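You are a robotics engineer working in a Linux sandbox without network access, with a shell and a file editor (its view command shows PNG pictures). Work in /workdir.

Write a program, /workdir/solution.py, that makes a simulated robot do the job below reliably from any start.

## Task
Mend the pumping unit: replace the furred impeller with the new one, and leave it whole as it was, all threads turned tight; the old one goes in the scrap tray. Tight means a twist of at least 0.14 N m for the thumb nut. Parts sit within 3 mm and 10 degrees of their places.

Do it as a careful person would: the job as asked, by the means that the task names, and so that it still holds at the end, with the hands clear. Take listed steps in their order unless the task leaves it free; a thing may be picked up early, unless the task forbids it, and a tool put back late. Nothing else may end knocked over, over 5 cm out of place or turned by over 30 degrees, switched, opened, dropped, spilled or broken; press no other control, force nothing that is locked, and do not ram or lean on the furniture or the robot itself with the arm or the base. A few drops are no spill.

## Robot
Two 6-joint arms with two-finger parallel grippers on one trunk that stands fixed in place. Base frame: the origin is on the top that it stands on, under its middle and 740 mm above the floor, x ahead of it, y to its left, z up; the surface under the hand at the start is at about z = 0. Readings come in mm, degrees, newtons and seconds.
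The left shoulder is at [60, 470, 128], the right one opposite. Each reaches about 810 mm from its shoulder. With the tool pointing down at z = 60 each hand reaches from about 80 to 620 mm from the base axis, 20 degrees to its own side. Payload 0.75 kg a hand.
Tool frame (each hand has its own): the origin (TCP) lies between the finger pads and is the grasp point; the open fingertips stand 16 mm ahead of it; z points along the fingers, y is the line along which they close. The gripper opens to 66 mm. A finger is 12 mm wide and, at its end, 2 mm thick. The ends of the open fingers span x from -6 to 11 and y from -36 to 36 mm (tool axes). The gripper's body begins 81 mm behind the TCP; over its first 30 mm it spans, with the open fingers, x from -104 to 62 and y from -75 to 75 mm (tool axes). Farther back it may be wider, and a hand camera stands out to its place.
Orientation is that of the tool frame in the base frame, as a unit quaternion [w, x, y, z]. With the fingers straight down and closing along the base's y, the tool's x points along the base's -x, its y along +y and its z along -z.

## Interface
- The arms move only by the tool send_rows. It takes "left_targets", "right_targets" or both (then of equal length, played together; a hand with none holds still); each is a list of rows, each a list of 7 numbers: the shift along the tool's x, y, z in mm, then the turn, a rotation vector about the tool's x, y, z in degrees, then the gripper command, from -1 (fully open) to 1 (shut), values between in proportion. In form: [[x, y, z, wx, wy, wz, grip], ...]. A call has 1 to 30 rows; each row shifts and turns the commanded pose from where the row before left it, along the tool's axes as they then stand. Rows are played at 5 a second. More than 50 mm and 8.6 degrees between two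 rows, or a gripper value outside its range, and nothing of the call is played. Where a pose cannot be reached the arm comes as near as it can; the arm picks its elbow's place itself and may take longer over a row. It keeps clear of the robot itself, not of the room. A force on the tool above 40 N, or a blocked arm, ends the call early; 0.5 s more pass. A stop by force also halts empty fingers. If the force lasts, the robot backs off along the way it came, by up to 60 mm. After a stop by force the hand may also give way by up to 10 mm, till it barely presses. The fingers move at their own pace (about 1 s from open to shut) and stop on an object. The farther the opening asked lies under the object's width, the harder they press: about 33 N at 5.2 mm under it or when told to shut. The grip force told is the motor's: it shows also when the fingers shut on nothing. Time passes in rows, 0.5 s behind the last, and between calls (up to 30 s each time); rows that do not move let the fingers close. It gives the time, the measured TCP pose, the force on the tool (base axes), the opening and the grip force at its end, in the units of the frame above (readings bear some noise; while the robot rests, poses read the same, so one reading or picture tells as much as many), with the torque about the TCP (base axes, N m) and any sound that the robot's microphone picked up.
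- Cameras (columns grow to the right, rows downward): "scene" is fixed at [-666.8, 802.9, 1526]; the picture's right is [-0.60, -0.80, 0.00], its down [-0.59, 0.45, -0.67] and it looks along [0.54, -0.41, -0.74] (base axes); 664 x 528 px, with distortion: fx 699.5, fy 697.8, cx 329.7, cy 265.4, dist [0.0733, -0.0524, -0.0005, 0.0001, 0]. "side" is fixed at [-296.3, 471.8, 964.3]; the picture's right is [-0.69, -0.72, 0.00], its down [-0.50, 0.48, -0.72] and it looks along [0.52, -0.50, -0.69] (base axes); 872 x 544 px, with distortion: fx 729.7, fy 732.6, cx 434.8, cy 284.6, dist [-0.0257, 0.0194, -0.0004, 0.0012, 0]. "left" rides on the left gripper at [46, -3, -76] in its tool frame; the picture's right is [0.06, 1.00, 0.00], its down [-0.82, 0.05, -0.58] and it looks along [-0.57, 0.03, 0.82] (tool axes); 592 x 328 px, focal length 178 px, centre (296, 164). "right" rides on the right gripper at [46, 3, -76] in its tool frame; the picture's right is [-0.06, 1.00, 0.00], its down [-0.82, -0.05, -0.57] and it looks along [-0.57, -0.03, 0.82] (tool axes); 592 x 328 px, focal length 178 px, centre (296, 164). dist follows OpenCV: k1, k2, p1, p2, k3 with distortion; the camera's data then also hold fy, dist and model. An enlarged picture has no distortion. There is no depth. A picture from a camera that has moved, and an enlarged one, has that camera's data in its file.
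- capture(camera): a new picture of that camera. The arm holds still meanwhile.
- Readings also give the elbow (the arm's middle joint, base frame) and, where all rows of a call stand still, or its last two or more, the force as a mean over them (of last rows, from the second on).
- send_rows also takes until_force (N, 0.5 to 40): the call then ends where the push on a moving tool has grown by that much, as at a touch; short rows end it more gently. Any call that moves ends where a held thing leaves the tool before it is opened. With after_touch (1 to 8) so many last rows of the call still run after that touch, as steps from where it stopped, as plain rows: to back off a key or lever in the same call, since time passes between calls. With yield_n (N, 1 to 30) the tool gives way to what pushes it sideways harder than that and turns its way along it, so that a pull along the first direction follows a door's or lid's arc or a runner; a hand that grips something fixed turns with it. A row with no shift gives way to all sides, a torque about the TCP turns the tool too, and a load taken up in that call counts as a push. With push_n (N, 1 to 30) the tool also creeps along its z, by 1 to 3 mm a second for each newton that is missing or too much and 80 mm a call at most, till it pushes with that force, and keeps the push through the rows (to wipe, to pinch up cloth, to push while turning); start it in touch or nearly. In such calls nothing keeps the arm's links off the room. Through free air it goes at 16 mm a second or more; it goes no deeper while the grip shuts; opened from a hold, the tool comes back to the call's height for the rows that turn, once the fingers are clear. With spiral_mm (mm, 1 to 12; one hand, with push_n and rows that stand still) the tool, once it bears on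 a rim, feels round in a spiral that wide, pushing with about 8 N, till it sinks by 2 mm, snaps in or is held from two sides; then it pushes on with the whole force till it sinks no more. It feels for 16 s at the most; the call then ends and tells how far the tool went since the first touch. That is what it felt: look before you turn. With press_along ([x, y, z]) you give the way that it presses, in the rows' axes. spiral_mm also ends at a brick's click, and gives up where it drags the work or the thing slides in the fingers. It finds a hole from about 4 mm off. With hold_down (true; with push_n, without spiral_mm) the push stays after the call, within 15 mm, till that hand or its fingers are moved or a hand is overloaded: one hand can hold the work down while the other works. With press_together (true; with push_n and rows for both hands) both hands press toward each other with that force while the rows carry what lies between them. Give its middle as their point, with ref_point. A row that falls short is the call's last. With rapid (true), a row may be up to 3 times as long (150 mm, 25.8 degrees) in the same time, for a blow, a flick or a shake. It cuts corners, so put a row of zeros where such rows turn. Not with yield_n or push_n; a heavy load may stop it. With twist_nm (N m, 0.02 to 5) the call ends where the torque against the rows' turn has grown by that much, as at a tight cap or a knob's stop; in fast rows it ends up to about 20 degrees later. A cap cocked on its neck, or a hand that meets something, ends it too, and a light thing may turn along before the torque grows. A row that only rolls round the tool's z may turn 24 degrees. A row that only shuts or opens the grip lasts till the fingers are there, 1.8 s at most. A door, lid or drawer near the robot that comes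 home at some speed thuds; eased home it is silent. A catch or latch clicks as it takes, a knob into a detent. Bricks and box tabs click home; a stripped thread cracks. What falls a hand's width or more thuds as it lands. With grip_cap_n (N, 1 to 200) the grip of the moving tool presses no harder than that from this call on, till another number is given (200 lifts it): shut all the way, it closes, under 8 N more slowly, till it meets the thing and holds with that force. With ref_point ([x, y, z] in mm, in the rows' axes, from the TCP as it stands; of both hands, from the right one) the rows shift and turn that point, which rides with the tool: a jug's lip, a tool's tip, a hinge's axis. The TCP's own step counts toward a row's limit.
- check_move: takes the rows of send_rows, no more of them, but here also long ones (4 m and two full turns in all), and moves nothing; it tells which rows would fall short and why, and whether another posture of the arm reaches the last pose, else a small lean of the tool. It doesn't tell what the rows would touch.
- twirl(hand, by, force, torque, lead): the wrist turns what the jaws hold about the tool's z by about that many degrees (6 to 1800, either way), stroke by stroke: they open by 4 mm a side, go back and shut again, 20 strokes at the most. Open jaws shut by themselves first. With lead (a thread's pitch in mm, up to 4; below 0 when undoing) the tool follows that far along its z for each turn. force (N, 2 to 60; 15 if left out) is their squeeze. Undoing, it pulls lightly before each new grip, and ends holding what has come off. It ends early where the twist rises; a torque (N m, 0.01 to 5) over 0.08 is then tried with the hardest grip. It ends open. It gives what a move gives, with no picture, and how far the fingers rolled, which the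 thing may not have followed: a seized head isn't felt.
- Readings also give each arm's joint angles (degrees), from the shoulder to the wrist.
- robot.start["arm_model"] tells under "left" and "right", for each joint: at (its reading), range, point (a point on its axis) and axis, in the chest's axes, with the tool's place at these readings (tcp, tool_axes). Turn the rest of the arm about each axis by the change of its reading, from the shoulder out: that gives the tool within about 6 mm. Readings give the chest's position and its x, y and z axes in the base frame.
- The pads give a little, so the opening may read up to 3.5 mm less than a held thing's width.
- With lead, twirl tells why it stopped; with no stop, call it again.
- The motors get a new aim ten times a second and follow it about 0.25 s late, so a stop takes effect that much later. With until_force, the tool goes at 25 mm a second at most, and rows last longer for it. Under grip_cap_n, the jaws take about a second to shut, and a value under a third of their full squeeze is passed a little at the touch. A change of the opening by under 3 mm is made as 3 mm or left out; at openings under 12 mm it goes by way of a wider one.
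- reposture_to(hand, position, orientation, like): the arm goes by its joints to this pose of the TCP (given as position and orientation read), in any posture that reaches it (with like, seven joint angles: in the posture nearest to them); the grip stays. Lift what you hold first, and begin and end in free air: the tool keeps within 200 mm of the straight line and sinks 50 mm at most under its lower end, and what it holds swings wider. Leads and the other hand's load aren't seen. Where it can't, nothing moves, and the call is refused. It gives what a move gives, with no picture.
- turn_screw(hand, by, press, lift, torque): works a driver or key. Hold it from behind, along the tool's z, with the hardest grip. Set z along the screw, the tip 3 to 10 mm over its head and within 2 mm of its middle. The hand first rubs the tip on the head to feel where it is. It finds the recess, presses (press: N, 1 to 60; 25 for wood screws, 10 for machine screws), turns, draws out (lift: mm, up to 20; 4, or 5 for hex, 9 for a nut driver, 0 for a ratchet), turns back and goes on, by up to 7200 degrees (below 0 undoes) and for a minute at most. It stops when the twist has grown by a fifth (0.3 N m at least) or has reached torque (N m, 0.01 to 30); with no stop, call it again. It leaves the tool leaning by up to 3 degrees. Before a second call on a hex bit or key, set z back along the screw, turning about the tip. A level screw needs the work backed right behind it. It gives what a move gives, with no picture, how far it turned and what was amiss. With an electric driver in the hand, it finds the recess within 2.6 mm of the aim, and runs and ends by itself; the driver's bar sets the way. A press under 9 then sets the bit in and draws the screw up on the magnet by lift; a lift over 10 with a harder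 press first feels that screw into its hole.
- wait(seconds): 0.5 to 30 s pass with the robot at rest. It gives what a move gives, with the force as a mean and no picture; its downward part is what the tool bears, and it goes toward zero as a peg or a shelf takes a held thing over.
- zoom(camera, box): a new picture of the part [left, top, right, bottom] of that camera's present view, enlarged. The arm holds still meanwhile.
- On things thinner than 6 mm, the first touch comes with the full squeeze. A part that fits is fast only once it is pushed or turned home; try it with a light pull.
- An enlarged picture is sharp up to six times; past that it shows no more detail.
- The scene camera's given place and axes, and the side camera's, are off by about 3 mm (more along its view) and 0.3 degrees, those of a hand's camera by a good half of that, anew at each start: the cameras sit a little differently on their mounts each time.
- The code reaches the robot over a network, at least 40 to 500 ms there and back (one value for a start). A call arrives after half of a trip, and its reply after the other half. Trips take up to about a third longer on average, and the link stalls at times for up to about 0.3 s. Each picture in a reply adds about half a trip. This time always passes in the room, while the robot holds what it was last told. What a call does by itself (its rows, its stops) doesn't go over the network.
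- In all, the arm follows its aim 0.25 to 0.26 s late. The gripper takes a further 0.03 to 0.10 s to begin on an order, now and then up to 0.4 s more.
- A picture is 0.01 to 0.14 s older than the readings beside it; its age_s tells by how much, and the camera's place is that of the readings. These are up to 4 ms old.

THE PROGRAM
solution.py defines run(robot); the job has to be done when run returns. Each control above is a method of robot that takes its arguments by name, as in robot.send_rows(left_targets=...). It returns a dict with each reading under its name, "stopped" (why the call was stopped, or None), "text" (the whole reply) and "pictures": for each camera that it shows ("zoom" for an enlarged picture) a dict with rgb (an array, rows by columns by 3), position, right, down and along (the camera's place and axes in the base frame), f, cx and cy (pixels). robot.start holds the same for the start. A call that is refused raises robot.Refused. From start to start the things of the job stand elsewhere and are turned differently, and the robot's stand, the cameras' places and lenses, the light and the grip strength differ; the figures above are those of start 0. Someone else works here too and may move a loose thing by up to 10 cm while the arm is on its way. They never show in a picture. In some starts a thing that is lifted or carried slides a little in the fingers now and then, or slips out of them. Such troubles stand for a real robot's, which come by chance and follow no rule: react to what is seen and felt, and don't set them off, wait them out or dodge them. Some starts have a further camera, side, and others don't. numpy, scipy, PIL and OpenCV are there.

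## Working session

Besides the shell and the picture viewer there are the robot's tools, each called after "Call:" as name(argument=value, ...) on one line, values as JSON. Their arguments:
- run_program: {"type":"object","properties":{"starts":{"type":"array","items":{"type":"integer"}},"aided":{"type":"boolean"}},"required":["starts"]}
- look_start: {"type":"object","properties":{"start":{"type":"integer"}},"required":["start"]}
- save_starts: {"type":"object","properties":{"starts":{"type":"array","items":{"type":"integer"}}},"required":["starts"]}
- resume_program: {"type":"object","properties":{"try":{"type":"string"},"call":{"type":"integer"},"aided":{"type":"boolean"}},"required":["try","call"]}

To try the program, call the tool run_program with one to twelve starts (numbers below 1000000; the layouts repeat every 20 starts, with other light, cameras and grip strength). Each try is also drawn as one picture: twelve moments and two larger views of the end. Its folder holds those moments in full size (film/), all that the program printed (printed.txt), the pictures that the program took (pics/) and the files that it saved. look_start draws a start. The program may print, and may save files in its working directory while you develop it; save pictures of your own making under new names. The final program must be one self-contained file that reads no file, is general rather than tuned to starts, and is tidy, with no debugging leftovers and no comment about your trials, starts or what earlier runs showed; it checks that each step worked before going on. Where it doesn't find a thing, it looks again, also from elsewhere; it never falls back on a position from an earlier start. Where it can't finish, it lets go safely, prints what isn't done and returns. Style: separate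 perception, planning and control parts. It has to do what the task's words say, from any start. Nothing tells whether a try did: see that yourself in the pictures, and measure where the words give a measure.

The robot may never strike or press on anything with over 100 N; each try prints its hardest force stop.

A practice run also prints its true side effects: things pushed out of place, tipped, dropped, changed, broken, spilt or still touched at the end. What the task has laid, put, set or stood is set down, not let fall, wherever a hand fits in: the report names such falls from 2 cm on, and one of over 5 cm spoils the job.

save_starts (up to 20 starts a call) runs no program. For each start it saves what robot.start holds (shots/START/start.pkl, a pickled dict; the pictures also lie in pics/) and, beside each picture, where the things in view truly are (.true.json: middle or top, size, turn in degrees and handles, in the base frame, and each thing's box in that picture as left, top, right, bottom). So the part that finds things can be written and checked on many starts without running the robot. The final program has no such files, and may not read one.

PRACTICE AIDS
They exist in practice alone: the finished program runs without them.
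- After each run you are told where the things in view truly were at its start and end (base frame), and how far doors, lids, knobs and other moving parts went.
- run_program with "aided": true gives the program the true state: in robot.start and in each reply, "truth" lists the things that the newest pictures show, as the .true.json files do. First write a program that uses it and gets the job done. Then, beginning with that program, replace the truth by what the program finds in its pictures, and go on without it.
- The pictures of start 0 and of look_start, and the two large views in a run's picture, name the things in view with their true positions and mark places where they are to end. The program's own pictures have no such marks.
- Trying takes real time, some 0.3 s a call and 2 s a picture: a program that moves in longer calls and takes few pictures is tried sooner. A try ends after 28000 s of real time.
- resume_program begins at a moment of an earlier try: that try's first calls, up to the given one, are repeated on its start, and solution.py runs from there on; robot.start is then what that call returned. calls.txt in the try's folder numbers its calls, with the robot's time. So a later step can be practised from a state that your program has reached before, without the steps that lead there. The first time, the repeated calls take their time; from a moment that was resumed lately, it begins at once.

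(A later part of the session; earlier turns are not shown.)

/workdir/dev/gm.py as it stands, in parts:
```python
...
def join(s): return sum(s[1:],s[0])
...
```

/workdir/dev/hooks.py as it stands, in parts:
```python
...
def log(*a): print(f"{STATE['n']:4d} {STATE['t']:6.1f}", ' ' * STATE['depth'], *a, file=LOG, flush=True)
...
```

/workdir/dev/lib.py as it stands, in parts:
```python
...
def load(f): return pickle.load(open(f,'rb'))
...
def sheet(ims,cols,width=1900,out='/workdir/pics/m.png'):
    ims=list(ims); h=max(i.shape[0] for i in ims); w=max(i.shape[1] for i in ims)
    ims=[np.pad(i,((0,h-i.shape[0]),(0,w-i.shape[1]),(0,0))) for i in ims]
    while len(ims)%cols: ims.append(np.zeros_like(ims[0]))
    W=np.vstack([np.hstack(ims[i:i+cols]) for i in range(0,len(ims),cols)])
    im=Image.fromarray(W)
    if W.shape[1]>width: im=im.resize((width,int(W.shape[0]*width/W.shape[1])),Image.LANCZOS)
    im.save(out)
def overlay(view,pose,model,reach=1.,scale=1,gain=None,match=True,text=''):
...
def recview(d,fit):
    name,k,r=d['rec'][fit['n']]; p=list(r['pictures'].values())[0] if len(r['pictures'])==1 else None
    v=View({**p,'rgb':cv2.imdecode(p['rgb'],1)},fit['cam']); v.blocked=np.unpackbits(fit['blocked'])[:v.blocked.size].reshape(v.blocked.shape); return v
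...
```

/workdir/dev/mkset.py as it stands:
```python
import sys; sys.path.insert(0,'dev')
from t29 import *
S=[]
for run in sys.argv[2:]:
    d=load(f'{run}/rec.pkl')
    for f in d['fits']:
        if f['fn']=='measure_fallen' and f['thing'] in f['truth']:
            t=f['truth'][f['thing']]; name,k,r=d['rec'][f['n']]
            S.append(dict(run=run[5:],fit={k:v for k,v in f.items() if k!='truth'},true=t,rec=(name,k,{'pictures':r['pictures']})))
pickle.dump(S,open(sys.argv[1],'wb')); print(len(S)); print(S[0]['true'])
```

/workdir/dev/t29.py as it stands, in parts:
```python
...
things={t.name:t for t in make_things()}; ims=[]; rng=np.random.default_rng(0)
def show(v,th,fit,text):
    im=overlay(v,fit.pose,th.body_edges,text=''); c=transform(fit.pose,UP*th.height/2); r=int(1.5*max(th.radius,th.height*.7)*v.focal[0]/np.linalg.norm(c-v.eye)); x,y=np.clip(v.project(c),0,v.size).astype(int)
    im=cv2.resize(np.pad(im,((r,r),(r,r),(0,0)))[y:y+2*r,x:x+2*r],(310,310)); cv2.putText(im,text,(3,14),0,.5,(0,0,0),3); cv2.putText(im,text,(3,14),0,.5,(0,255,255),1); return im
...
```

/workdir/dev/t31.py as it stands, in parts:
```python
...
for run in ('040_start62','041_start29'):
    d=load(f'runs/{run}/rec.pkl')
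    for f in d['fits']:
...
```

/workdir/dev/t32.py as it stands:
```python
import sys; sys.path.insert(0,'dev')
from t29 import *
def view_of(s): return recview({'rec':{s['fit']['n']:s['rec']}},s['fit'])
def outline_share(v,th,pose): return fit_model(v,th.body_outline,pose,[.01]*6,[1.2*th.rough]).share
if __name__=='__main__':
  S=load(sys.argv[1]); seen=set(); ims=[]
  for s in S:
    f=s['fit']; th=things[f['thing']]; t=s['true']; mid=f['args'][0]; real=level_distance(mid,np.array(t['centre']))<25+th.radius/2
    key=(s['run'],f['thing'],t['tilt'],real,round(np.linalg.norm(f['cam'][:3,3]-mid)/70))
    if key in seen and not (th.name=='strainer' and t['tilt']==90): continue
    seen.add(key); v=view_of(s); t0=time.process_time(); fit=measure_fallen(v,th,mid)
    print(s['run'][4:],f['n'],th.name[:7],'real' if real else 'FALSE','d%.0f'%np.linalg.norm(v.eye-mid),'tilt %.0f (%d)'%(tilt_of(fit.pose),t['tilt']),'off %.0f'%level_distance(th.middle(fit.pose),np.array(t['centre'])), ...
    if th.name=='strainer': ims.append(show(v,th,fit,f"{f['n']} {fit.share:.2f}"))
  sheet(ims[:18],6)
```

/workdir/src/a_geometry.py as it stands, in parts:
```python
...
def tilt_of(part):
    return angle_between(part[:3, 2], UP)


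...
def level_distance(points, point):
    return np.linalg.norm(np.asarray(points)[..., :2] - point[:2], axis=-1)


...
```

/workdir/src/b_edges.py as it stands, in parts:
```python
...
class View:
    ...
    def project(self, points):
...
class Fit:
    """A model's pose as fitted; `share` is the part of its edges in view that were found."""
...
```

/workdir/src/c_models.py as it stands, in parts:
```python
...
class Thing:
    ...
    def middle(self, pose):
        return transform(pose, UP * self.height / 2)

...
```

Call:
run_program(starts=[1,2,3,4,5,6,7,8,9,10], aided=true)

```text
start 1: the program ran to its end; ended at 1612 s after 663 calls; force stops 0; side effects: cp furred was dropped, not set down; picture: runs/042_start1/film.png
truly, at the start (base frame, mm): new impeller middle [271.0, 243.0, 11.0], turned -50.0 degrees; inlet cover middle [250.0, 100.0, 166.0], turned -90.0 degrees; strainer middle [250.0, 100.0, 168.0], turned -90.0 degrees; scrap top [175.0, -111.0, 4.0], turned -44.0 degrees; leaflet middle [495.0, 480.0, 133.0], turned -75.0 degrees
truly, at the end (base frame, mm): new impeller middle [253.0, 282.0, 11.0], turned 46.0 degrees; thumb nut middle [95.0, 148.0, 7.0], turned 99.0 degrees; inlet cover middle [489.0, 133.0, 12.0], turned -129.0 degrees; strainer middle [707.0, 173.0, 43.0], turned 129.0 degrees; furred impeller middle [289.0, -79.0, 11.0], turned -5.0 degrees; scrap top [173.0, -114.0, 4.0], turned -43.0 degrees; leaflet middle [495.0, 480.0, 133.0], turned -75.0 degrees; scrap tray middle [173.0, -114.0, 13.0], turned -43.0 degrees
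Trouble: the strainer is nowhere to be seen.
Trouble: the strainer is nowhere to be seen.
Trouble: the strainer is nowhere to be seen.
RESULT strainer False
Trouble: the fingers missed the inlet cover.
RESULT inlet cover True
RESULT inlet cover True
RESULT thumb nut True
RESULT furred impeller True
RESULT furred impeller True
RESULT new impeller True
calls 663 sim 1601.8 real 3677 cpu 604

start 2: the program ran to its end; ended at 2817 s after 796 calls; force stops 0; side effects: none; picture: runs/042_start2/film.png
truly, at the start (base frame, mm): new impeller middle [94.0, -108.0, 11.0], turned -62.0 degrees; inlet cover middle [200.0, 50.0, 166.0], turned -90.0 degrees; strainer middle [200.0, 50.0, 168.0], turned -90.0 degrees; scrap top [264.0, -276.0, 4.0], turned -60.0 degrees; scrap tray middle [264.0, -276.0, 13.0], turned -60.0 degrees; leaflet middle [516.0, 339.0, 133.0], turned -97.0 degrees
truly, at the end (base frame, mm): new impeller middle [94.0, -108.0, 11.0], turned -62.0 degrees; thumb nut middle [-72.0, 59.0, 10.0], turned 53.0 degrees; inlet cover middle [268.0, 251.0, 12.0], turned 19.0 degrees; strainer middle [156.0, 235.0, 34.0], turned 161.0 degrees; furred impeller middle [200.0, 50.0, 152.0], turned -90.0 degrees; scrap top [264.0, -276.0, 4.0], turned -60.0 degrees; scrap tray middle [264.0, -276.0, 13.0], turned -60.0 degrees; leaflet middle [516.0, 339.0, 133.0], turned -97.0 degrees
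Trouble: the strainer isn't where it was.
RESULT strainer True
RESULT strainer True
Trouble: the inlet cover is out of reach.
Trouble: the inlet cover is out of reach.
Trouble: the inlet cover is out of reach.
RESULT inlet cover False
Trouble: the thumb nut is nowhere to be seen.
Trouble: the thumb nut is nowhere to be seen.
Trouble: the thumb nut is out of reach.
RESULT thumb nut False
calls 796 sim 2816.7 real 6070 cpu 1597

start 3: the program ran to its end; ended at 2485 s after 805 calls; force stops 2, the hardest at 45 N; side effects: none; picture: runs/042_start3/film.png
truly, at the start (base frame, mm): new impeller middle [136.0, -87.0, 11.0], turned 81.0 degrees; inlet cover middle [200.0, 100.0, 166.0], turned -90.0 degrees; strainer middle [200.0, 100.0, 168.0], turned -90.0 degrees; scrap top [318.0, -160.0, 4.0], turned -65.0 degrees; leaflet middle [446.0, 476.0, 133.0], turned -101.0 degrees; scrap tray middle [318.0, -160.0, 13.0], turned -65.0 degrees
truly, at the end (base frame, mm): 
RESULT strainer True
RESULT strainer True
Trouble: the inlet cover is out of reach.
Trouble: the inlet cover is out of reach.
Trouble: the inlet cover is out of reach.
RESULT inlet cover False
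Trouble: the fingers missed the thumb nut.
Trouble: the fingers missed the thumb nut.
Trouble: the arm met something on its way.
RESULT thumb nut False
RESULT furred impeller True
RESULT furred impeller True
Trouble: the new impeller is out of reach.
Trouble: the fingers missed the new impeller.
RESULT new impeller True
calls 805 sim 2475.9 real 5343 cpu 1127

start 4: the program ran to its end; ended at 1983 s after 674 calls; force stops 0; side effects: cp basket on the floor; picture: runs/042_start4/film.png
truly, at the start (base frame, mm): new impeller middle [258.0, -75.0, 11.0], turned -55.0 degrees; inlet cover middle [200.0, 100.0, 166.0], turned -90.0 degrees; strainer middle [200.0, 100.0, 168.0], turned -90.0 degrees; scrap top [281.0, -236.0, 4.0], turned -83.0 degrees; leaflet middle [404.0, 398.0, 133.0], turned -88.0 degrees; scrap tray middle [281.0, -236.0, 13.0], turned -83.0 degrees
truly, at the end (base frame, mm): 
Trouble: the strainer is nowhere to be seen.
Trouble: the strainer is nowhere to be seen.
Trouble: the strainer is nowhere to be seen.
RESULT strainer False
Trouble: the inlet cover is nowhere to be seen.
Trouble: the fingers missed the inlet cover.
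Trouble: the inlet cover isn't where it was.
RESULT inlet cover False
Trouble: the thumb nut is out of reach.
Trouble: the thumb nut is out of reach.
Trouble: the thumb nut is out of reach.
RESULT thumb nut False
Trouble: the fingers missed the furred impeller.
Trouble: the fingers missed the furred impeller.
Trouble: the fingers missed the furred impeller.
RESULT furred impeller False
RESULT new impeller True
calls 674 sim 1982.9 real 4968 cpu 964

start 5: the program ran to its end; ended at 1386 s after 565 calls; force stops 0; side effects: cp basket on the floor; picture: runs/042_start5/film.png
truly, at the start (base frame, mm): new impeller middle [286.0, 6.0, 11.0], turned 38.0 degrees; inlet cover middle [150.0, 50.0, 166.0], turned -90.0 degrees; strainer middle [150.0, 50.0, 168.0], turned -90.0 degrees; scrap top [69.0, -218.0, 4.0], turned -76.0 degrees; leaflet middle [453.0, 352.0, 133.0], turned -97.0 degrees; scrap tray middle [69.0, -218.0, 13.0], turned -76.0 degrees
truly, at the end (base frame, mm): new impeller middle [209.0, -124.0, 11.0], turned -81.0 degrees; thumb nut middle [128.0, 46.0, 150.0], turned -78.0 degrees; inlet cover middle [-50.0, -163.0, 12.0], turned -78.0 degrees; strainer middle [-283.0, 1001.0, -697.0], turned -162.0 degrees; furred impeller middle [136.0, 44.0, 170.0], turned -110.0 degrees; scrap top [69.0, -219.0, 4.0], turned -77.0 degrees; scrap tray middle [69.0, -219.0, 13.0], turned -77.0 degrees; leaflet middle [453.0, 352.0, 133.0], turned -97.0 degrees
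Trouble: the strainer is nowhere to be seen.
Trouble: the strainer is nowhere to be seen.
Trouble: the strainer is nowhere to be seen.
RESULT strainer False
Trouble: the inlet cover is out of reach.
Trouble: the inlet cover is out of reach.
Trouble: the inlet cover is out of reach.
RESULT inlet cover False
RESULT thumb nut True
Trouble: the fingers missed the thumb nut.
Trouble: the thumb nut is out of reach.
Trouble: the thumb nut is out of reach.
Trouble: the fingers missed the furred impeller.
Trouble: the fingers missed the furred impeller.
Trouble: the furred impeller is out of reach.
Trouble: the fingers missed the furred impeller.
Trouble: the fingers missed the furred impeller.
RESULT furred impeller False
RESULT new impeller True
calls 565 sim 1375.6 real 3338 cpu 538

start 6: the program ran to its end; ended at 2823 s after 750 calls; force stops 1, the hardest at 46 N; side effects: cp furred on the floor; cp furred was dropped, not set down; picture: runs/042_start6/film.png
truly, at the start (base frame, mm): new impeller middle [183.0, 89.0, 11.0], turned 50.0 degrees; inlet cover middle [300.0, 100.0, 166.0], turned -90.0 degrees; strainer middle [300.0, 100.0, 168.0], turned -90.0 degrees; scrap top [313.0, -129.0, 4.0], turned -92.0 degrees; scrap tray middle [313.0, -129.0, 13.0], turned -92.0 degrees
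truly, at the end (base frame, mm): new impeller middle [180.0, 86.0, 11.0], turned 47.0 degrees; thumb nut middle [142.0, 217.0, 11.0], turned 60.0 degrees; inlet cover middle [77.0, -29.0, 12.0], turned -171.0 degrees; strainer middle [250.0, 272.0, 34.0], turned 95.0 degrees; scrap top [313.0, -129.0, 4.0], turned -92.0 degrees; leaflet middle [525.0, 462.0, 133.0], turned -104.0 degrees
Trouble: the strainer slipped out of the fingers.
RESULT strainer True
RESULT strainer True
Trouble: the fingers missed the inlet cover.
Trouble: the inlet cover is out of reach.
Trouble: the inlet cover is out of reach.
RESULT inlet cover False
Trouble: the thumb nut is out of reach.
Trouble: the thumb nut is out of reach.
Trouble: the thumb nut is out of reach.
RESULT thumb nut False
Trouble: the arm met something on its way.
Trouble: the furred impeller is out of reach.
Trouble: the furred impeller is out of reach.
RESULT furred impeller False
calls 750 sim 2823.3 real 5827 cpu 1405

start 7: the program ran to its end; ended at 2234 s after 813 calls; force stops 0; side effects: cp impeller on the floor; cp basket on the floor; cp furred was dropped, not set down; picture: runs/042_start7/film.png
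truly, at the start (base frame, mm): new impeller middle [155.0, 48.0, 11.0], turned 123.0 degrees; inlet cover middle [300.0, 50.0, 166.0], turned -90.0 degrees; strainer middle [300.0, 50.0, 168.0], turned -90.0 degrees; scrap top [375.0, -221.0, 4.0], turned -110.0 degrees; leaflet middle [487.0, 462.0, 133.0], turned -84.0 degrees; scrap tray middle [375.0, -221.0, 13.0], turned -110.0 degrees
truly, at the end (base frame, mm): 
Trouble: the strainer is nowhere to be seen.
Trouble: the strainer is nowhere to be seen.
Trouble: the strainer is nowhere to be seen.
RESULT strainer False
Trouble: the inlet cover is out of reach.
Trouble: the inlet cover is out of reach.
Trouble: the inlet cover is out of reach.
RESULT inlet cover False
RESULT thumb nut True
RESULT furred impeller True
Trouble: the furred impeller is nowhere to be seen.
Trouble: the furred impeller is nowhere to be seen.
Trouble: the furred impeller is nowhere to be seen.
RESULT furred impeller False
Trouble: the new impeller isn't where it was.
Trouble: the new impeller isn't where it was.
Trouble: the new impeller isn't where it was.
RESULT new impeller False
calls 813 sim 2233.4 real 4854 cpu 927

start 8: the program ran to its end; ended at 2215 s after 775 calls; force stops 0; side effects: cp cover on the floor; cp furred was dropped, not set down; picture: runs/042_start8/film.png
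truly, at the start (base frame, mm): new impeller middle [118.0, -172.0, 11.0], turned -97.0 degrees; inlet cover middle [200.0, 0.0, 166.0], turned -90.0 degrees; strainer middle [200.0, 0.0, 168.0], turned -90.0 degrees; scrap top [233.0, -327.0, 4.0], turned -73.0 degrees; leaflet middle [416.0, 348.0, 133.0], turned -82.0 degrees; scrap tray middle [233.0, -327.0, 13.0], turned -73.0 degrees
truly, at the end (base frame, mm): 
Trouble: the strainer is nowhere to be seen.
Trouble: the strainer is nowhere to be seen.
Trouble: the strainer is nowhere to be seen.
RESULT strainer False
Trouble: the inlet cover is out of reach.
Trouble: the inlet cover is out of reach.
Trouble: the inlet cover is out of reach.
RESULT inlet cover False
Trouble: the thumb nut is out of reach.
Trouble: the thumb nut is out of reach.
Trouble: the thumb nut is out of reach.
RESULT thumb nut False
Trouble: the furred impeller is out of reach.
RESULT furred impeller True
Trouble: the furred impeller is nowhere to be seen.
Trouble: the furred impeller is out of reach.
Trouble: the furred impeller is nowhere to be seen.
RESULT furred impeller False
RESULT new impeller True
calls 775 sim 2207.1 real 5106 cpu 1052

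start 9: the program ran to its end; ended at 2647 s after 758 calls; force stops 0; side effects: cp furred was dropped, not set down; picture: runs/042_start9/film.png
truly, at the start (base frame, mm): new impeller middle [187.0, -16.0, 11.0], turned -19.0 degrees; inlet cover middle [300.0, 100.0, 166.0], turned -90.0 degrees; strainer middle [300.0, 100.0, 168.0], turned -90.0 degrees; scrap top [322.0, -190.0, 4.0], turned -61.0 degrees; leaflet middle [489.0, 454.0, 133.0], turned -95.0 degrees; scrap tray middle [322.0, -190.0, 13.0], turned -61.0 degrees
truly, at the end (base frame, mm): 
RESULT strainer True
RESULT strainer True
Trouble: the inlet cover is nowhere to be seen.
Trouble: the inlet cover is out of reach.
Trouble: the inlet cover is nowhere to be seen.
RESULT inlet cover False
RESULT thumb nut True
Trouble: the fingers missed the thumb nut.
Trouble: the thumb nut is out of reach.
Trouble: the fingers missed the thumb nut.
RESULT furred impeller True
Trouble: the furred impeller is out of reach.
Trouble: the fingers missed the furred impeller.
Trouble: the fingers missed the furred impeller.
RESULT furred impeller False
calls 758 sim 2646.8 real 5745 cpu 1333

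start 10: the program ran to its end; ended at 1574 s after 545 calls; force stops 5, the hardest at 40 N; side effects: none; picture: runs/042_start10/film.png
truly, at the start (base frame, mm): new impeller middle [283.0, -71.0, 11.0], turned -70.0 degrees; inlet cover middle [200.0, 100.0, 166.0], turned -90.0 degrees; strainer middle [200.0, 100.0, 168.0], turned -90.0 degrees; scrap top [99.0, -193.0, 4.0], turned -63.0 degrees; leaflet middle [524.0, 327.0, 133.0], turned -99.0 degrees; scrap tray middle [99.0, -193.0, 13.0], turned -63.0 degrees
truly, at the end (base frame, mm): 
RESULT strainer True
RESULT strainer True
Trouble: the inlet cover is out of reach.
Trouble: the inlet cover is out of reach.
Trouble: the inlet cover is out of reach.
RESULT inlet cover False
Trouble: the thumb nut is out of reach.
Trouble: the thumb nut is out of reach.
Trouble: the thumb nut is out of reach.
RESULT thumb nut False
Trouble: the arm met something on its way.
Trouble: the arm met something on its way.
Trouble: the arm met something on its way.
RESULT furred impeller False
Trouble: the arm met something on its way.
Trouble: the arm met something on its way.
RESULT new impeller True
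calls 545 sim 1544.2 real 3645 cpu 594
```

```bash
cd /workdir; cat > dev/rec.py <<'EOF'
import re,sys,glob
for f in sorted(glob.glob(f'runs/{sys.argv[1]}/log.txt'),key=lambda s:int(re.search(r'start(\d+)',s)[1])):
    print('==',f[5:-8]); out=[]; last=None
    for l in open(f):
        w=l.split()
        if len(w)<3: continue
        if 'DROPPED' in l:
            if out: print(' '.join(out))
            out=[w[0],w[3][:5]+':']
        m=re.search(r'measure_fallen.*-> <(\S+) (\S+) (\S+) y\S+ t(\S+)> (\S+) *(?:TRUE \[(\S+), (\S+)\] z(\S+) y\S+ t(\S+))?',l)
        if m: last=(w[0],m)
        if ' turn_up ' in l and 'raised' not in l and last:
            n,m=last; s=f"[{n} z{float(m[3]):.0f} t{float(m[4]):.0f} {m[5]}"+(f" T {float(m[6]):.0f},{float(m[7]):.0f} z{float(m[8]):.0f} t{m[9]}]" if m[6] else ']')
            out.append(s)
        if 'best_pinch <' in l: m=re.search(r't(\S+)> (w\S+) slant (\S+)',l); out.append(f'{m[2]} L{180-float(m[1]):.0f} s{m[3]}')
        if 'best_righting <' in l: out.append('->'+re.search(r't(\d+)\S*>$',l.strip())[1])
        m=re.search(r' (recover|take_off|fetch) raised Trouble\(.(.*).\)',l)
        if m: out.append('!'+m[2].split(' ',1)[1].replace('inlet cover','').replace('thumb nut','').replace('furred impeller','').replace('strainer','').replace('new impeller','').strip()[:14])
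        if 'RESULT' in l: out.append('= '+l.split('RESULT')[1].strip().split(' ',1)[1].replace('cover ','').replace('nut ','').replace('impeller ',''))
    print(' '.join(out))
EOF
python3 dev/rec.py '042_*' | cut -c1-620
```

```text
== 042_start1
43 strai: !is nowhere to  !is nowhere to  !is nowhere to  = False TRUE [707.0, 173.0] z-18.0 y129.0 t90
198 inlet: [223 z30 t116 0.78/140 T 243,111 z151 t21] w41.3 L52 s65 !fingers missed [291 z167 t20 0.91/150 T 243,111 z151 t21] w41.3 L2 s20 ->0 = True TRUE [102.0, 149.0] z0.0 y172.0 t0
339 inlet: = True TRUE [489.0, 133.0] z0.0 y-129.0 t0
413 thumb: [432 z161 t89 0.88/106 T 258,83 z145 t90] w20.7 L1 s90 ->85 [466 z10 t91 0.96/117 T 105,143 z0 t90] w20.7 L16 s75 ->35 = True TRUE [95.0, 148.0] z0.0 y99.0 t0
525 furre: = True TRUE [231.0, 241.0] z0.0 y-86.0 t0
555 furre: = True TRUE [289.0, -79.0] z0.0 y-5.0 t0
585 new: [603 z21 t180 0.97/76 T 524,-35 z0 t180] w52.0 L55 s125 ->80 [632 z22 t136 0.98/90 T 188,302 z-19 t135] w52.0 L56 s80 ->35 = True TRUE [253.0, 282.0] z0.0 y46.0 t0
== 042_start2
43 strai: [57 z72 t173 0.92/137 T 289,164 z-5 t172] w3 L13 s160 ->105 [85 z45 t89 0.96/122 T 184,220 z-1 t89] w33 L34 s55 !isn't where it [98 z71 t178 0.91/133 T 270,223 z0 t180] w3 L18 s160 ->105 [135 z46 t91 0.97/91 T 162,214 z-2 t90] w33 L36 s55 ->20 = True TRUE [166.0, 228.0] z0.0 y88.0 t0
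179 strai: [191 z70 t180 0.96/172 T 266,-100 z0 t180] w3 L20 s160 ->105 [222 z44 t90 0.97/89 T 157,194 z-11 t89] w33 L35 s55 ->20 = True TRUE [163.0, 228.0] z0.0 y160.0 t0
266 inlet: [284 z121 t3 0.76/132 T 268,251 z0 t180] !is out of reac [320 z134 t178 0.79/142 T 268,251 z0 t180] !is out of reac [334 z144 t43 0.75/132 T 268,251 z0 t180] !is out of reac = False TRUE [268.0, 251.0] z0.0 y19.0 t180
391 thumb: !is nowhere to  !is nowhere to  [793 z2 t86 0.78/91 T -72,59 z-3 t90] !is out of reac = False TRUE [-72.0, 59.0] z-3.0 y53.0 t90
== 042_start3
43 strai: [57 z45 t92 0.96/92 T 178,237 z-1 t89] w33 L34 s65 ->25 = True TRUE [271.0, 276.0] z0.0 y78.0 t0
105 strai: [119 z69 t150 0.99/141 T 381,116 z0 t180] w3 L15 s135 ->85 [149 z72 t178 0.93/134 T 216,262 z0 t180] w3 L18 s160 ->105 [178 z45 t91 1.00/91 T 221,256 z-17 t90] w33 L36 s55 ->20 = True TRUE [242.0, 260.0] z0.0 y-165.0 t0
224 inlet: [244 z22 t173 0.78/142 T 124,-40 z0 t180] w20.0 L13 s160 ->110 [294 z-20 t140 0.81/139 T 73,218 z0 t180] !is out of reac [322 z-28 t146 0.76/136 T 73,218 z0 t180] !is out of reac [373 z132 t179 0.78/141 T 73,218 z0 t180] !is out of reac = False TRUE [73.0, 218.0] z0.0 y-62.0 t180
430 thumb: [451 z8 t176 0.94/120] w20.7 L32 s145 ->100 [481 z7 t173 0.92/114] w20.7 L28 s145 !fingers missed [512 z8 t171 0.94/117] w20.7 L26 s145 !fingers missed [541 z11 t177 0.95/120 T 68,177 z0 t180] w20.7 L32 s145 !arm met someth = False TRUE [68.0, 176.0] z0.0 y-77.0 t180
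578 furre: = True
649 furre: [665 z166 t117 0.84/85] w52.0 L6 s115 ->70 [695 z22 t136 0.97/92] w52.0 L46 s90 ->45 = True
746 new: [762 z158 t147 0.90/65] !is out of reac [772 z154 t11 0.75/82] w17.3 L2 s10 !fingers missed = True
== 042_start4
44 strai: !is nowhere to  !is nowhere to  !is nowhere to  = False TRUE [667.0, -1625.0] z-758.0 y-129.0 t90
198 inlet: !is nowhere to  [394 z17 t123 0.51/33] w41.3 L23 s80 !fingers missed [413 z33 t125 0.47/87] w41.3 L25 s65 !isn't where it = False
477 thumb: [496 z163 t136 0.98/132] !is out of reac [512 z163 t136 0.99/132] !is out of reac [528 z163 t136 0.98/130] !is out of reac = False !fingers missed !fingers missed !fingers missed = False
627 new: = True
== 042_start5
44 strai: !is nowhere to  !is nowhere to  !is nowhere to  = False TRUE [-283.0, 1001.0] z-757.0 y-162.0 t90
198 inlet: [215 z130 t142 0.81/134 T -50,-163 z0 t0] !is out of reac [226 z133 t144 0.78/137 T -50,-163 z0 t0] !is out of reac [237 z130 t179 0.83/148 T -50,-163 z0 t0] !is out of reac = False TRUE [-50.0, -163.0] z0.0 y-78.0 t0
294 thumb: = True TRUE [136.0, 36.0] z144.0 y-164.0 t25 !fingers missed [324 z146 t11 0.88/106 T 136,36 z143 t24] !is out of reac [339 z140 t92 0.76/93 T 136,36 z143 t24] !is out of reac !fingers missed !fingers missed
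412 furre: [431 z117 t134 0.77/80 T 144,36 z132 t80] !is out of reac [456 z174 t122 0.76/77 T 144,36 z132 t80] w52.0 L2 s120 !fingers missed [480 z178 t41 0.85/112 T 138,43 z133 t79] w52.0 L2 s40 !fingers missed = False TRUE [136.0, 44.0] z132.0 y-108.0 t80
505 new: [533 z23 t135 0.97/89 T 419,-199 z-19 t135] w52.0 L56 s80 ->35 = True TRUE [209.0, -124.0] z0.0 y-81.0 t0
== 042_start6
42 strai: [53 z43 t89 0.93/96 T 482,57 z-17 t90] w33 L28 s65 ->25 !slipped out of = True TRUE [477.0, 78.0] z0.0 y-175.0 t0
115 strai: = True TRUE [300.0, 100.0] z135.0 y85.0 t0
157 inlet: [231 z26 t152 0.57/96 T 77,-29 z0 t180] w41.3 L34 s40 !fingers missed [259 z25 t128 0.57/109 T 77,-29 z0 t180] !is out of reac [269 z34 t124 0.68/134 T 77,-29 z0 t180] !is out of reac = False TRUE [77.0, -29.0] z0.0 y-171.0 t180
329 thumb: [347 z160 t147 0.97/129 T 288,116 z144 t151] !is out of reac [363 z160 t148 0.97/128 T 288,116 z144 t151] !is out of reac [378 z160 t148 0.98/128 T 288,116 z144 t151] !is out of reac = False TRUE [288.0, 116.0] z144.0 y-173.0 t151
407 furre: [524 z30 t142 0.78/79] w52.0 L25 s160 !arm met someth [661 z51 t131 0.79/78] !is out of reac [747 z16 t146 0.79/75] !is out of reac = False
== 042_start7
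44 strai: !is nowhere to  !is nowhere to  !is nowhere to  = False
205 inlet: [221 z33 t122 0.36/68] !is out of reac [233 z17 t123 0.53/95] !is out of reac [245 z-3 t121 0.51/92] !is out of reac = False
306 thumb: [326 z12 t89 1.00/122] w20.7 L34 s55 ->25 = True
386 furre: [400 z46 t61 0.36/43] w52.0 L1 s100 ->40 = True
450 furre: !is nowhere to  !is nowhere to  !is nowhere to  = False
699 new: [755 z168 t139 0.93/63] w52.0 L6 s140 !isn't where it [769 z181 t132 0.79/73] w52.0 L12 s140 !isn't where it [808 z201 t176 0.76/71] w52.0 L2 s175 !isn't where it = False
== 042_start8
46 strai: !is nowhere to  !is nowhere to  !is nowhere to  = False TRUE [-72.0, 268.0] z0.0 y6.0 t180
206 inlet: [243 z37 t122 0.47/91 T -294,-842 z-740 t180] !is out of reac [255 z38 t122 0.56/99 T -294,-842 z-740 t180] !is out of reac [267 z36 t117 0.62/109 T -294,-842 z-740 t180] !is out of reac = False TRUE [-294.0, -842.0] z-740.0 y96.0 t180
328 thumb: [345 z18 t78 0.54/63 T 187,-15 z145 t90] !is out of reac [359 z25 t87 0.48/52 T 187,-15 z145 t90] !is out of reac [373 z26 t87 0.52/50 T 187,-15 z145 t90] !is out of reac = False TRUE [187.0, -15.0] z145.0 y82.0 t90
401 furre: [417 z30 t59 0.76/92 T 206,-20 z127 t106] !is out of reac [431 z34 t119 0.39/40] w52.0 L10 s90 ->35 = True
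478 furre: !is nowhere to  [625 z11 t88 0.44/45] !is out of reac !is nowhere to  = False
721 new: [743 z22 t135 0.96/97] w52.0 L48 s90 ->45 = True
== 042_start9
42 strai: [56 z72 t170 0.90/146 T 387,199 z-8 t170] w3 L12 s160 ->105 [88 z45 t91 0.98/93 T 258,290 z-6 t90] w33 L36 s55 ->20 = True TRUE [255.0, 278.0] z0.0 y180.0 t0
134 strai: [148 z70 t179 0.95/134 T 467,177 z0 t180] w3 L19 s160 ->105 [178 z45 t91 0.97/91 T 245,266 z-5 t90] w33 L36 s55 ->25 = True TRUE [270.0, 272.0] z0.0 y166.0 t0
223 inlet: !is nowhere to  [371 z132 t152 0.78/141 T 760,88 z0 t180] !is out of reac !is nowhere to  = False TRUE [760.0, 88.0] z0.0 y-26.0 t180
536 thumb: = True TRUE [307.0, 81.0] z142.0 y55.0 t126 !fingers missed [566 z8 t86 0.74/57 T 307,81 z142 t126] !is out of reac !fingers missed
608 furre: [622 z64 t61 0.38/46] w52.0 L54 s125 ->75 = True
667 furre: [684 z8 t174 0.95/57] !is out of reac [708 z22 t136 0.98/90] w52.0 L57 s80 !fingers missed [736 z23 t150 1.00/92] w52.0 L60 s90 !fingers missed = False
== 042_start10
42 strai: [59 z46 t90 0.98/93 T 581,-481 z-5 t90] w33 L35 s55 ->25 = True TRUE [256.0, -188.0] z0.0 y-131.0 t0
127 strai: [142 z46 t90 0.94/113 T 81,165 z-5 t90] w33 L25 s65 ->25 = True TRUE [238.0, 272.0] z0.0 y-105.0 t0
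186 inlet: [208 z19 t170 0.81/145] w20.0 L15 s155 ->105 [243 z138 t154 0.76/133 T 82,199 z0 t180] !is out of reac [258 z134 t153 0.77/138 T 82,199 z0 t180] !is out of reac [273 z122 t2 0.78/134 T 82,199 z0 t180] !is out of reac = False TRUE [82.0, 199.0] z0.0 y-99.0 t180
329 thumb: [349 z152 t165 0.89/100 T 185,114 z145 t179] !is out of reac [365 z153 t165 0.89/99 T 185,114 z145 t179] !is out of reac [380 z152 t166 0.89/107 T 185,114 z145 t179] !is out of reac = False TRUE [185.0, 114.0] z145.0 y25.0 t179
405 furre: [420 z164 t59 0.89/114 T 211,89 z137 t60] w52.0 L5 s55 ->20 !arm met someth ->20 ->20 [456 z13 t28 0.96/103 T 31,167 z-5 t28] w52.0 L2 s30 ->15 !arm met someth = False TRUE [68.0, 192.0] z23.0 y-146.0 t10 ->15 ->15 ->15
528 new: = True
```

```bash
cd /workdir; python3 dev/mkset.py dev/set2.pkl runs/042_start* | head -1; cat > dev/t33.py <<'EOF'
import sys; sys.path.insert(0,'dev')
from t32 import *
S=load(sys.argv[1]); name=sys.argv[2]; ims=[]; seen=set()
for s in S:
    f=s['fit']; t=s['true']
    if f['thing']!=name: continue
    th=things[name]; mid=f['args'][0]; real=level_distance(mid,np.array(t['centre']))<25+th.radius/2; d=np.linalg.norm(f['cam'][:3,3]-mid)
    key=(s['run'],t['tilt'],real,d<210)
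    if key in seen or not (real or f['share']>.72): continue
    seen.add(key); ims.append(show(view_of(s),th,Fit(f['pose']),f"{s['run'][9:]}:{f['n']} {'R' if real else 'F'}{t['tilt']} t{tilt_of(f['pose']):.0f} {f['share']:.2f} d{d:.0f}"))
sheet(ims[:24],6)
EOF
python3 dev/t33.py dev/set2.pkl 'inlet cover'
```

```text
660
```

View /workdir/pics/m.png

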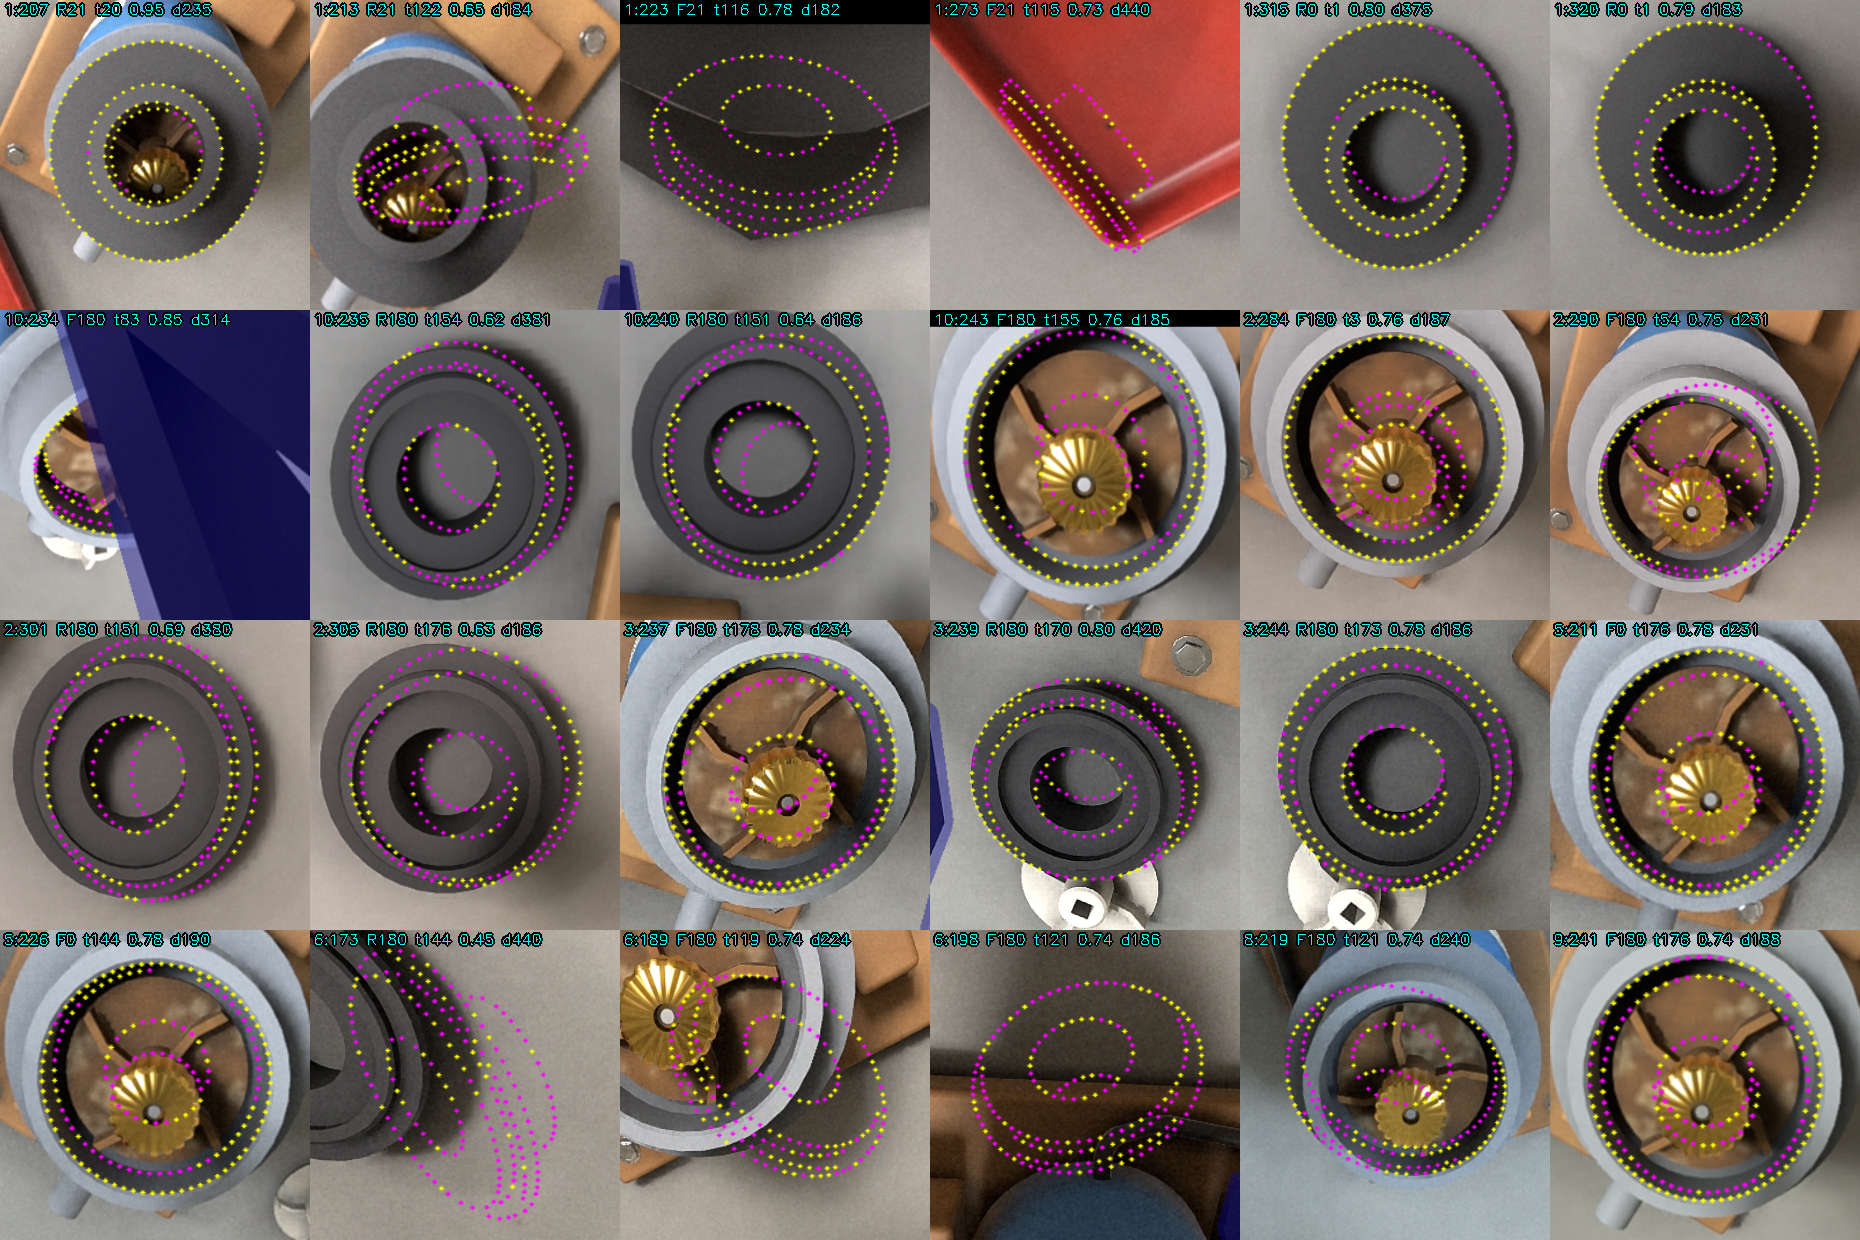

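```bash
cd /workdir; grep -h "measure_on_pump" runs/042_start{5,9,6,3,8,4}/log.txt | sed 's/  */ /g' | awk '{print}' | grep -v strainer | cut -c1-160 | sed 's/\* measure_on_pump//; s/<[^>]*> ->//' | head -50; grep -h "measure_on_pump" runs/039*/log.txt | sed 's/  */ /g' | awk '{for(i=1;i<=NF;i++) if($i ~ /^[01]\.[0-9]+\/[0-9]+$/) {split($i,a,"/"); k=$5; if(!(k in m)||a[1]<m[k]) m[k]=a[1]; s[k]+=a[1]; n[k]++}} END{for(k in m) print k,m[k],s[k]/n[k],n[k]}'
cat > dev/t34.py <<'EOF'
import sys; sys.path.insert(0,'dev')
from t32 import *
ims=[]
for a in sys.argv[1:]:
    run,ns=a.split(':'); d=load(f'runs/{run}/rec.pkl')
    for n in map(int,ns.split(',')):
        f=[f for f in d['fits'] if f['n']<=n and f['thing']][-1]; th=things[f['thing']]; v=recview(d,f); pose=f['pose']
        im=overlay(v,pose,th.body_edges,reach=1.2); c=th.middle(pose); r=int(48*v.focal[0]/np.linalg.norm(c-v.eye)); x,y=np.clip(v.project(c),0,v.size).astype(int)
        im=cv2.resize(np.pad(im,((r,r),(r,r),(0,0)))[y:y+2*r,x:x+2*r],(380,380)); cv2.putText(im,f"{run[9:]}:{f['n']} t{tilt_of(pose):.0f} {f['share']:.2f}",(3,14),0,.5,(0,255,255),1); ims.append(im)
sheet(ims,5)
EOF
python3 dev/t34.py 042_start4:496 042_start6:347 042_start10:349,420 042_start5:324,431,480 042_start8:341,417 042_start9:566,684,708,736 042_start7:755 042_start3:762
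```

```text
 189 357.3  inlet cover  <146.8 44.2 154.4 y-0.5 t0.6> 0.85/101 TRUE [150.0, 50.0] z154.0 y-90.0 t0
 206 382.9  inlet cover  <146.7 44.1 158.4 y-0.4 t0.4> 0.24/28 TRUE [-50.0, -163.0] z0.0 y-78.0 t0
 217 423.6  inlet cover  <146.8 44.3 160.4 y-179.7 t0.6> 0.25/30 TRUE [-50.0, -163.0] z0.0 y-78.0 t0
 228 486.7  inlet cover  <146.6 44.3 157.7 y-63.7 t0.8> 0.25/30 TRUE [-50.0, -163.0] z0.0 y-78.0 t0
 243 568.6  thumb nut  <146.9 44.2 163.6 y-0.5 t0.7> 0.89/83 TRUE [150.0, 50.0] z163.0 y-90.0 t0
 302 686.6  thumb nut  <146.7 44.2 162.6 y157.4 t0.4> 0.59/55 TRUE [136.0, 36.0] z144.0 y-164.0 t25
 306 686.6  thumb nut  <146.6 44.1 162.5 y157.4 t0.1> 0.59/55 TRUE [136.0, 36.0] z144.0 y-164.0 t25
 314 700.2  thumb nut  <146.6 44.1 168.3 y-0.5 t0.3> 0.41/38 TRUE [136.0, 36.0] z143.0 y-164.0 t24
 329 758.6  thumb nut  <146.8 44.3 162.2 y-0.3 t0.5> 0.54/50 TRUE [136.0, 36.0] z143.0 y-164.0 t24
 343 806.2  furred impeller  <146.8 44.8 143.1 y0.7 t0.8> 0.73/127 TRUE [150.0, 50.0] z142.0 y-89.0 t0
 359 835.7  furred impeller  <147.2 45.1 143.2 y0.3 t4.5> 0.74/136 TRUE [150.0, 50.0] z140.0 y-89.0 t4
 362 839.2  furred impeller  <147.2 45.0 143.3 y0.4 t4.6> 0.73/129 TRUE [150.0, 50.0] z140.0 y-89.0 t4
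 379 871.6  furred impeller  <147.1 45.0 143.3 y0.5 t4.5> 0.74/127 TRUE [150.0, 50.0] z140.0 y-89.0 t4
 381 871.6  furred impeller  <147.1 44.9 143.3 y0.3 t4.2> 0.73/124 TRUE [150.0, 50.0] z140.0 y-89.0 t4
 419 931.5  furred impeller  <146.9 44.3 142.1 y-32.9 t0.7> 0.34/30 TRUE [144.0, 36.0] z132.0 y-69.0 t80
 436 995.7  furred impeller  <146.7 44.1 156.1 y-170.0 t0.5> 0.37/30 TRUE [144.0, 36.0] z132.0 y-69.0 t80
 471 1112.8  furred impeller  <146.7 44.3 153.9 y-158.8 t0.7> 0.29/24 TRUE [138.0, 43.0] z133.0 y-74.0 t79
 513 1208.8  new impeller  <146.6 44.2 160.5 y-33.3 t1.2> 0.31/25 TRUE [419.0, -199.0] z-19.0 y-151.0 t135
 217 549.5  inlet cover  <293.6 100.2 154.3 y0.0 t0.7> 0.91/109 TRUE [300.0, 100.0] z154.0 y-90.0 t0
 230 572.2  inlet cover  <293.5 100.3 160.8 y0.1 t0.3> 0.19/23 TRUE [760.0, 88.0] z0.0 y-26.0 t180
 337 1146.8  inlet cover  <293.6 100.2 160.3 y0.1 t0.5> 0.21/24 TRUE [760.0, 88.0] z0.0 y-26.0 t180
 373 1326.9  inlet cover  <293.3 100.1 159.5 y-60.6 t0.8> 0.23/27 TRUE [760.0, 88.0] z0.0 y-26.0 t180
 483 1917.7  thumb nut  <293.7 100.5 164.2 y0.0 t1.0> 0.88/81 TRUE [300.0, 100.0] z163.0 y-90.0 t0
 545 2056.5  thumb nut  <293.7 100.2 167.2 y160.9 t0.3> 0.58/53 TRUE [307.0, 81.0] z142.0 y55.0 t126
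 550 2060.7  thumb nut  <293.7 100.2 166.9 y160.9 t0.2> 0.54/50 TRUE [307.0, 81.0] z142.0 y55.0 t126
 558 2074.1  thumb nut  <293.8 100.3 172.9 y0.0 t0.2> 0.34/31 TRUE [307.0, 81.0] z142.0 y55.0 t126
 571 2126.3  thumb nut  <293.7 100.2 168.5 y177.4 t0.1> 0.56/52 TRUE [307.0, 81.0] z142.0 y55.0 t126
 574 2129.5  thumb nut  <293.7 100.2 166.9 y177.4 t0.4> 0.49/46 TRUE [307.0, 81.0] z142.0 y55.0 t126
 584 2150.3  furred impeller  <293.2 100.5 143.9 y-0.6 t0.8> 0.71/124 TRUE [300.0, 100.0] z142.0 y-90.0 t0
 616 2207.9  furred impeller  <293.8 100.3 147.8 y-11.8 t0.4> 0.14/12 
 674 2370.3  furred impeller  <293.7 100.2 148.7 y-12.3 t0.4> 0.13/11 
 148 340.0  inlet cover  <295.9 97.6 154.3 y0.4 t0.5> 0.93/110 TRUE [300.0, 100.0] z154.0 y-90.0 t0
 165 371.9  inlet cover  <296.1 97.7 160.0 y0.4 t0.8> 0.25/30 TRUE [77.0, -29.0] z0.0 y-171.0 t180
 252 830.1  inlet cover  <296.1 97.8 157.8 y-21.9 t1.0> 0.26/31 TRUE [77.0, -29.0] z0.0 y-171.0 t180
 278 966.8  thumb nut  <296.1 97.4 163.1 y0.4 t0.1> 0.88/82 TRUE [300.0, 100.0] z163.0 y-90.0 t0
 336 1102.5  thumb nut  <296.2 97.7 167.9 y159.0 t0.2> 0.50/47 TRUE [288.0, 116.0] z144.0 y-173.0 t151
 352 1168.3  thumb nut  <296.0 97.5 171.4 y-176.2 t0.2> 0.48/45 TRUE [288.0, 116.0] z144.0 y-173.0 t151
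 367 1233.3  thumb nut  <295.9 97.5 171.5 y-176.3 t0.2> 0.49/46 TRUE [288.0, 116.0] z144.0 y-173.0 t151
 385 1304.0  furred impeller  <295.9 97.6 142.8 y-0.1 t0.1> 0.73/128 TRUE [300.0, 100.0] z142.0 y-91.0 t0
 415 1360.5  furred impeller  <295.8 97.7 151.7 y-11.7 t0.8> 0.26/22 
 215 510.0  inlet cover  <193.0 103.4 154.8 y-0.3 t0.5> 0.87/104 TRUE [200.0, 100.0] z154.0 y-90.0 t0
 232 537.2  inlet cover  <193.0 103.3 157.7 y-0.4 t0.4> 0.18/22 TRUE [124.0, -40.0] z0.0 y-151.0 t180
 379 1278.9  thumb nut  <193.2 103.2 163.3 y-0.3 t0.4> 0.84/79 TRUE [200.0, 100.0] z163.0 y-90.0 t0
 437 1401.0  thumb nut  <193.2 103.3 164.4 y159.3 t0.7> 0.48/45 
 558 1784.9  furred impeller  <193.1 103.3 143.1 y0.1 t0.9> 0.81/142 
 586 1831.8  furred impeller  <193.0 103.2 148.5 y-25.3 t0.5> 0.21/19 
 656 2014.9  furred impeller  <193.1 103.4 160.6 y-25.9 t0.7> 0.24/20 
 754 2302.6  new impeller  <193.0 103.3 146.8 y65.1 t0.5> 0.36/31 
 764 2331.1  new impeller  <193.0 103.6 149.7 y-55.9 t0.4> 0.44/42 
 785 2405.3  new impeller  <193.1 103.4 145.1 y-2.2 t0.2> 0.23/22 
new 0.82 0.865 10
strainer 0.61 0.890435 23
inlet 0.83 0.886818 22
thumb 0.37 0.693 30
furred 0.77 0.808 10
```

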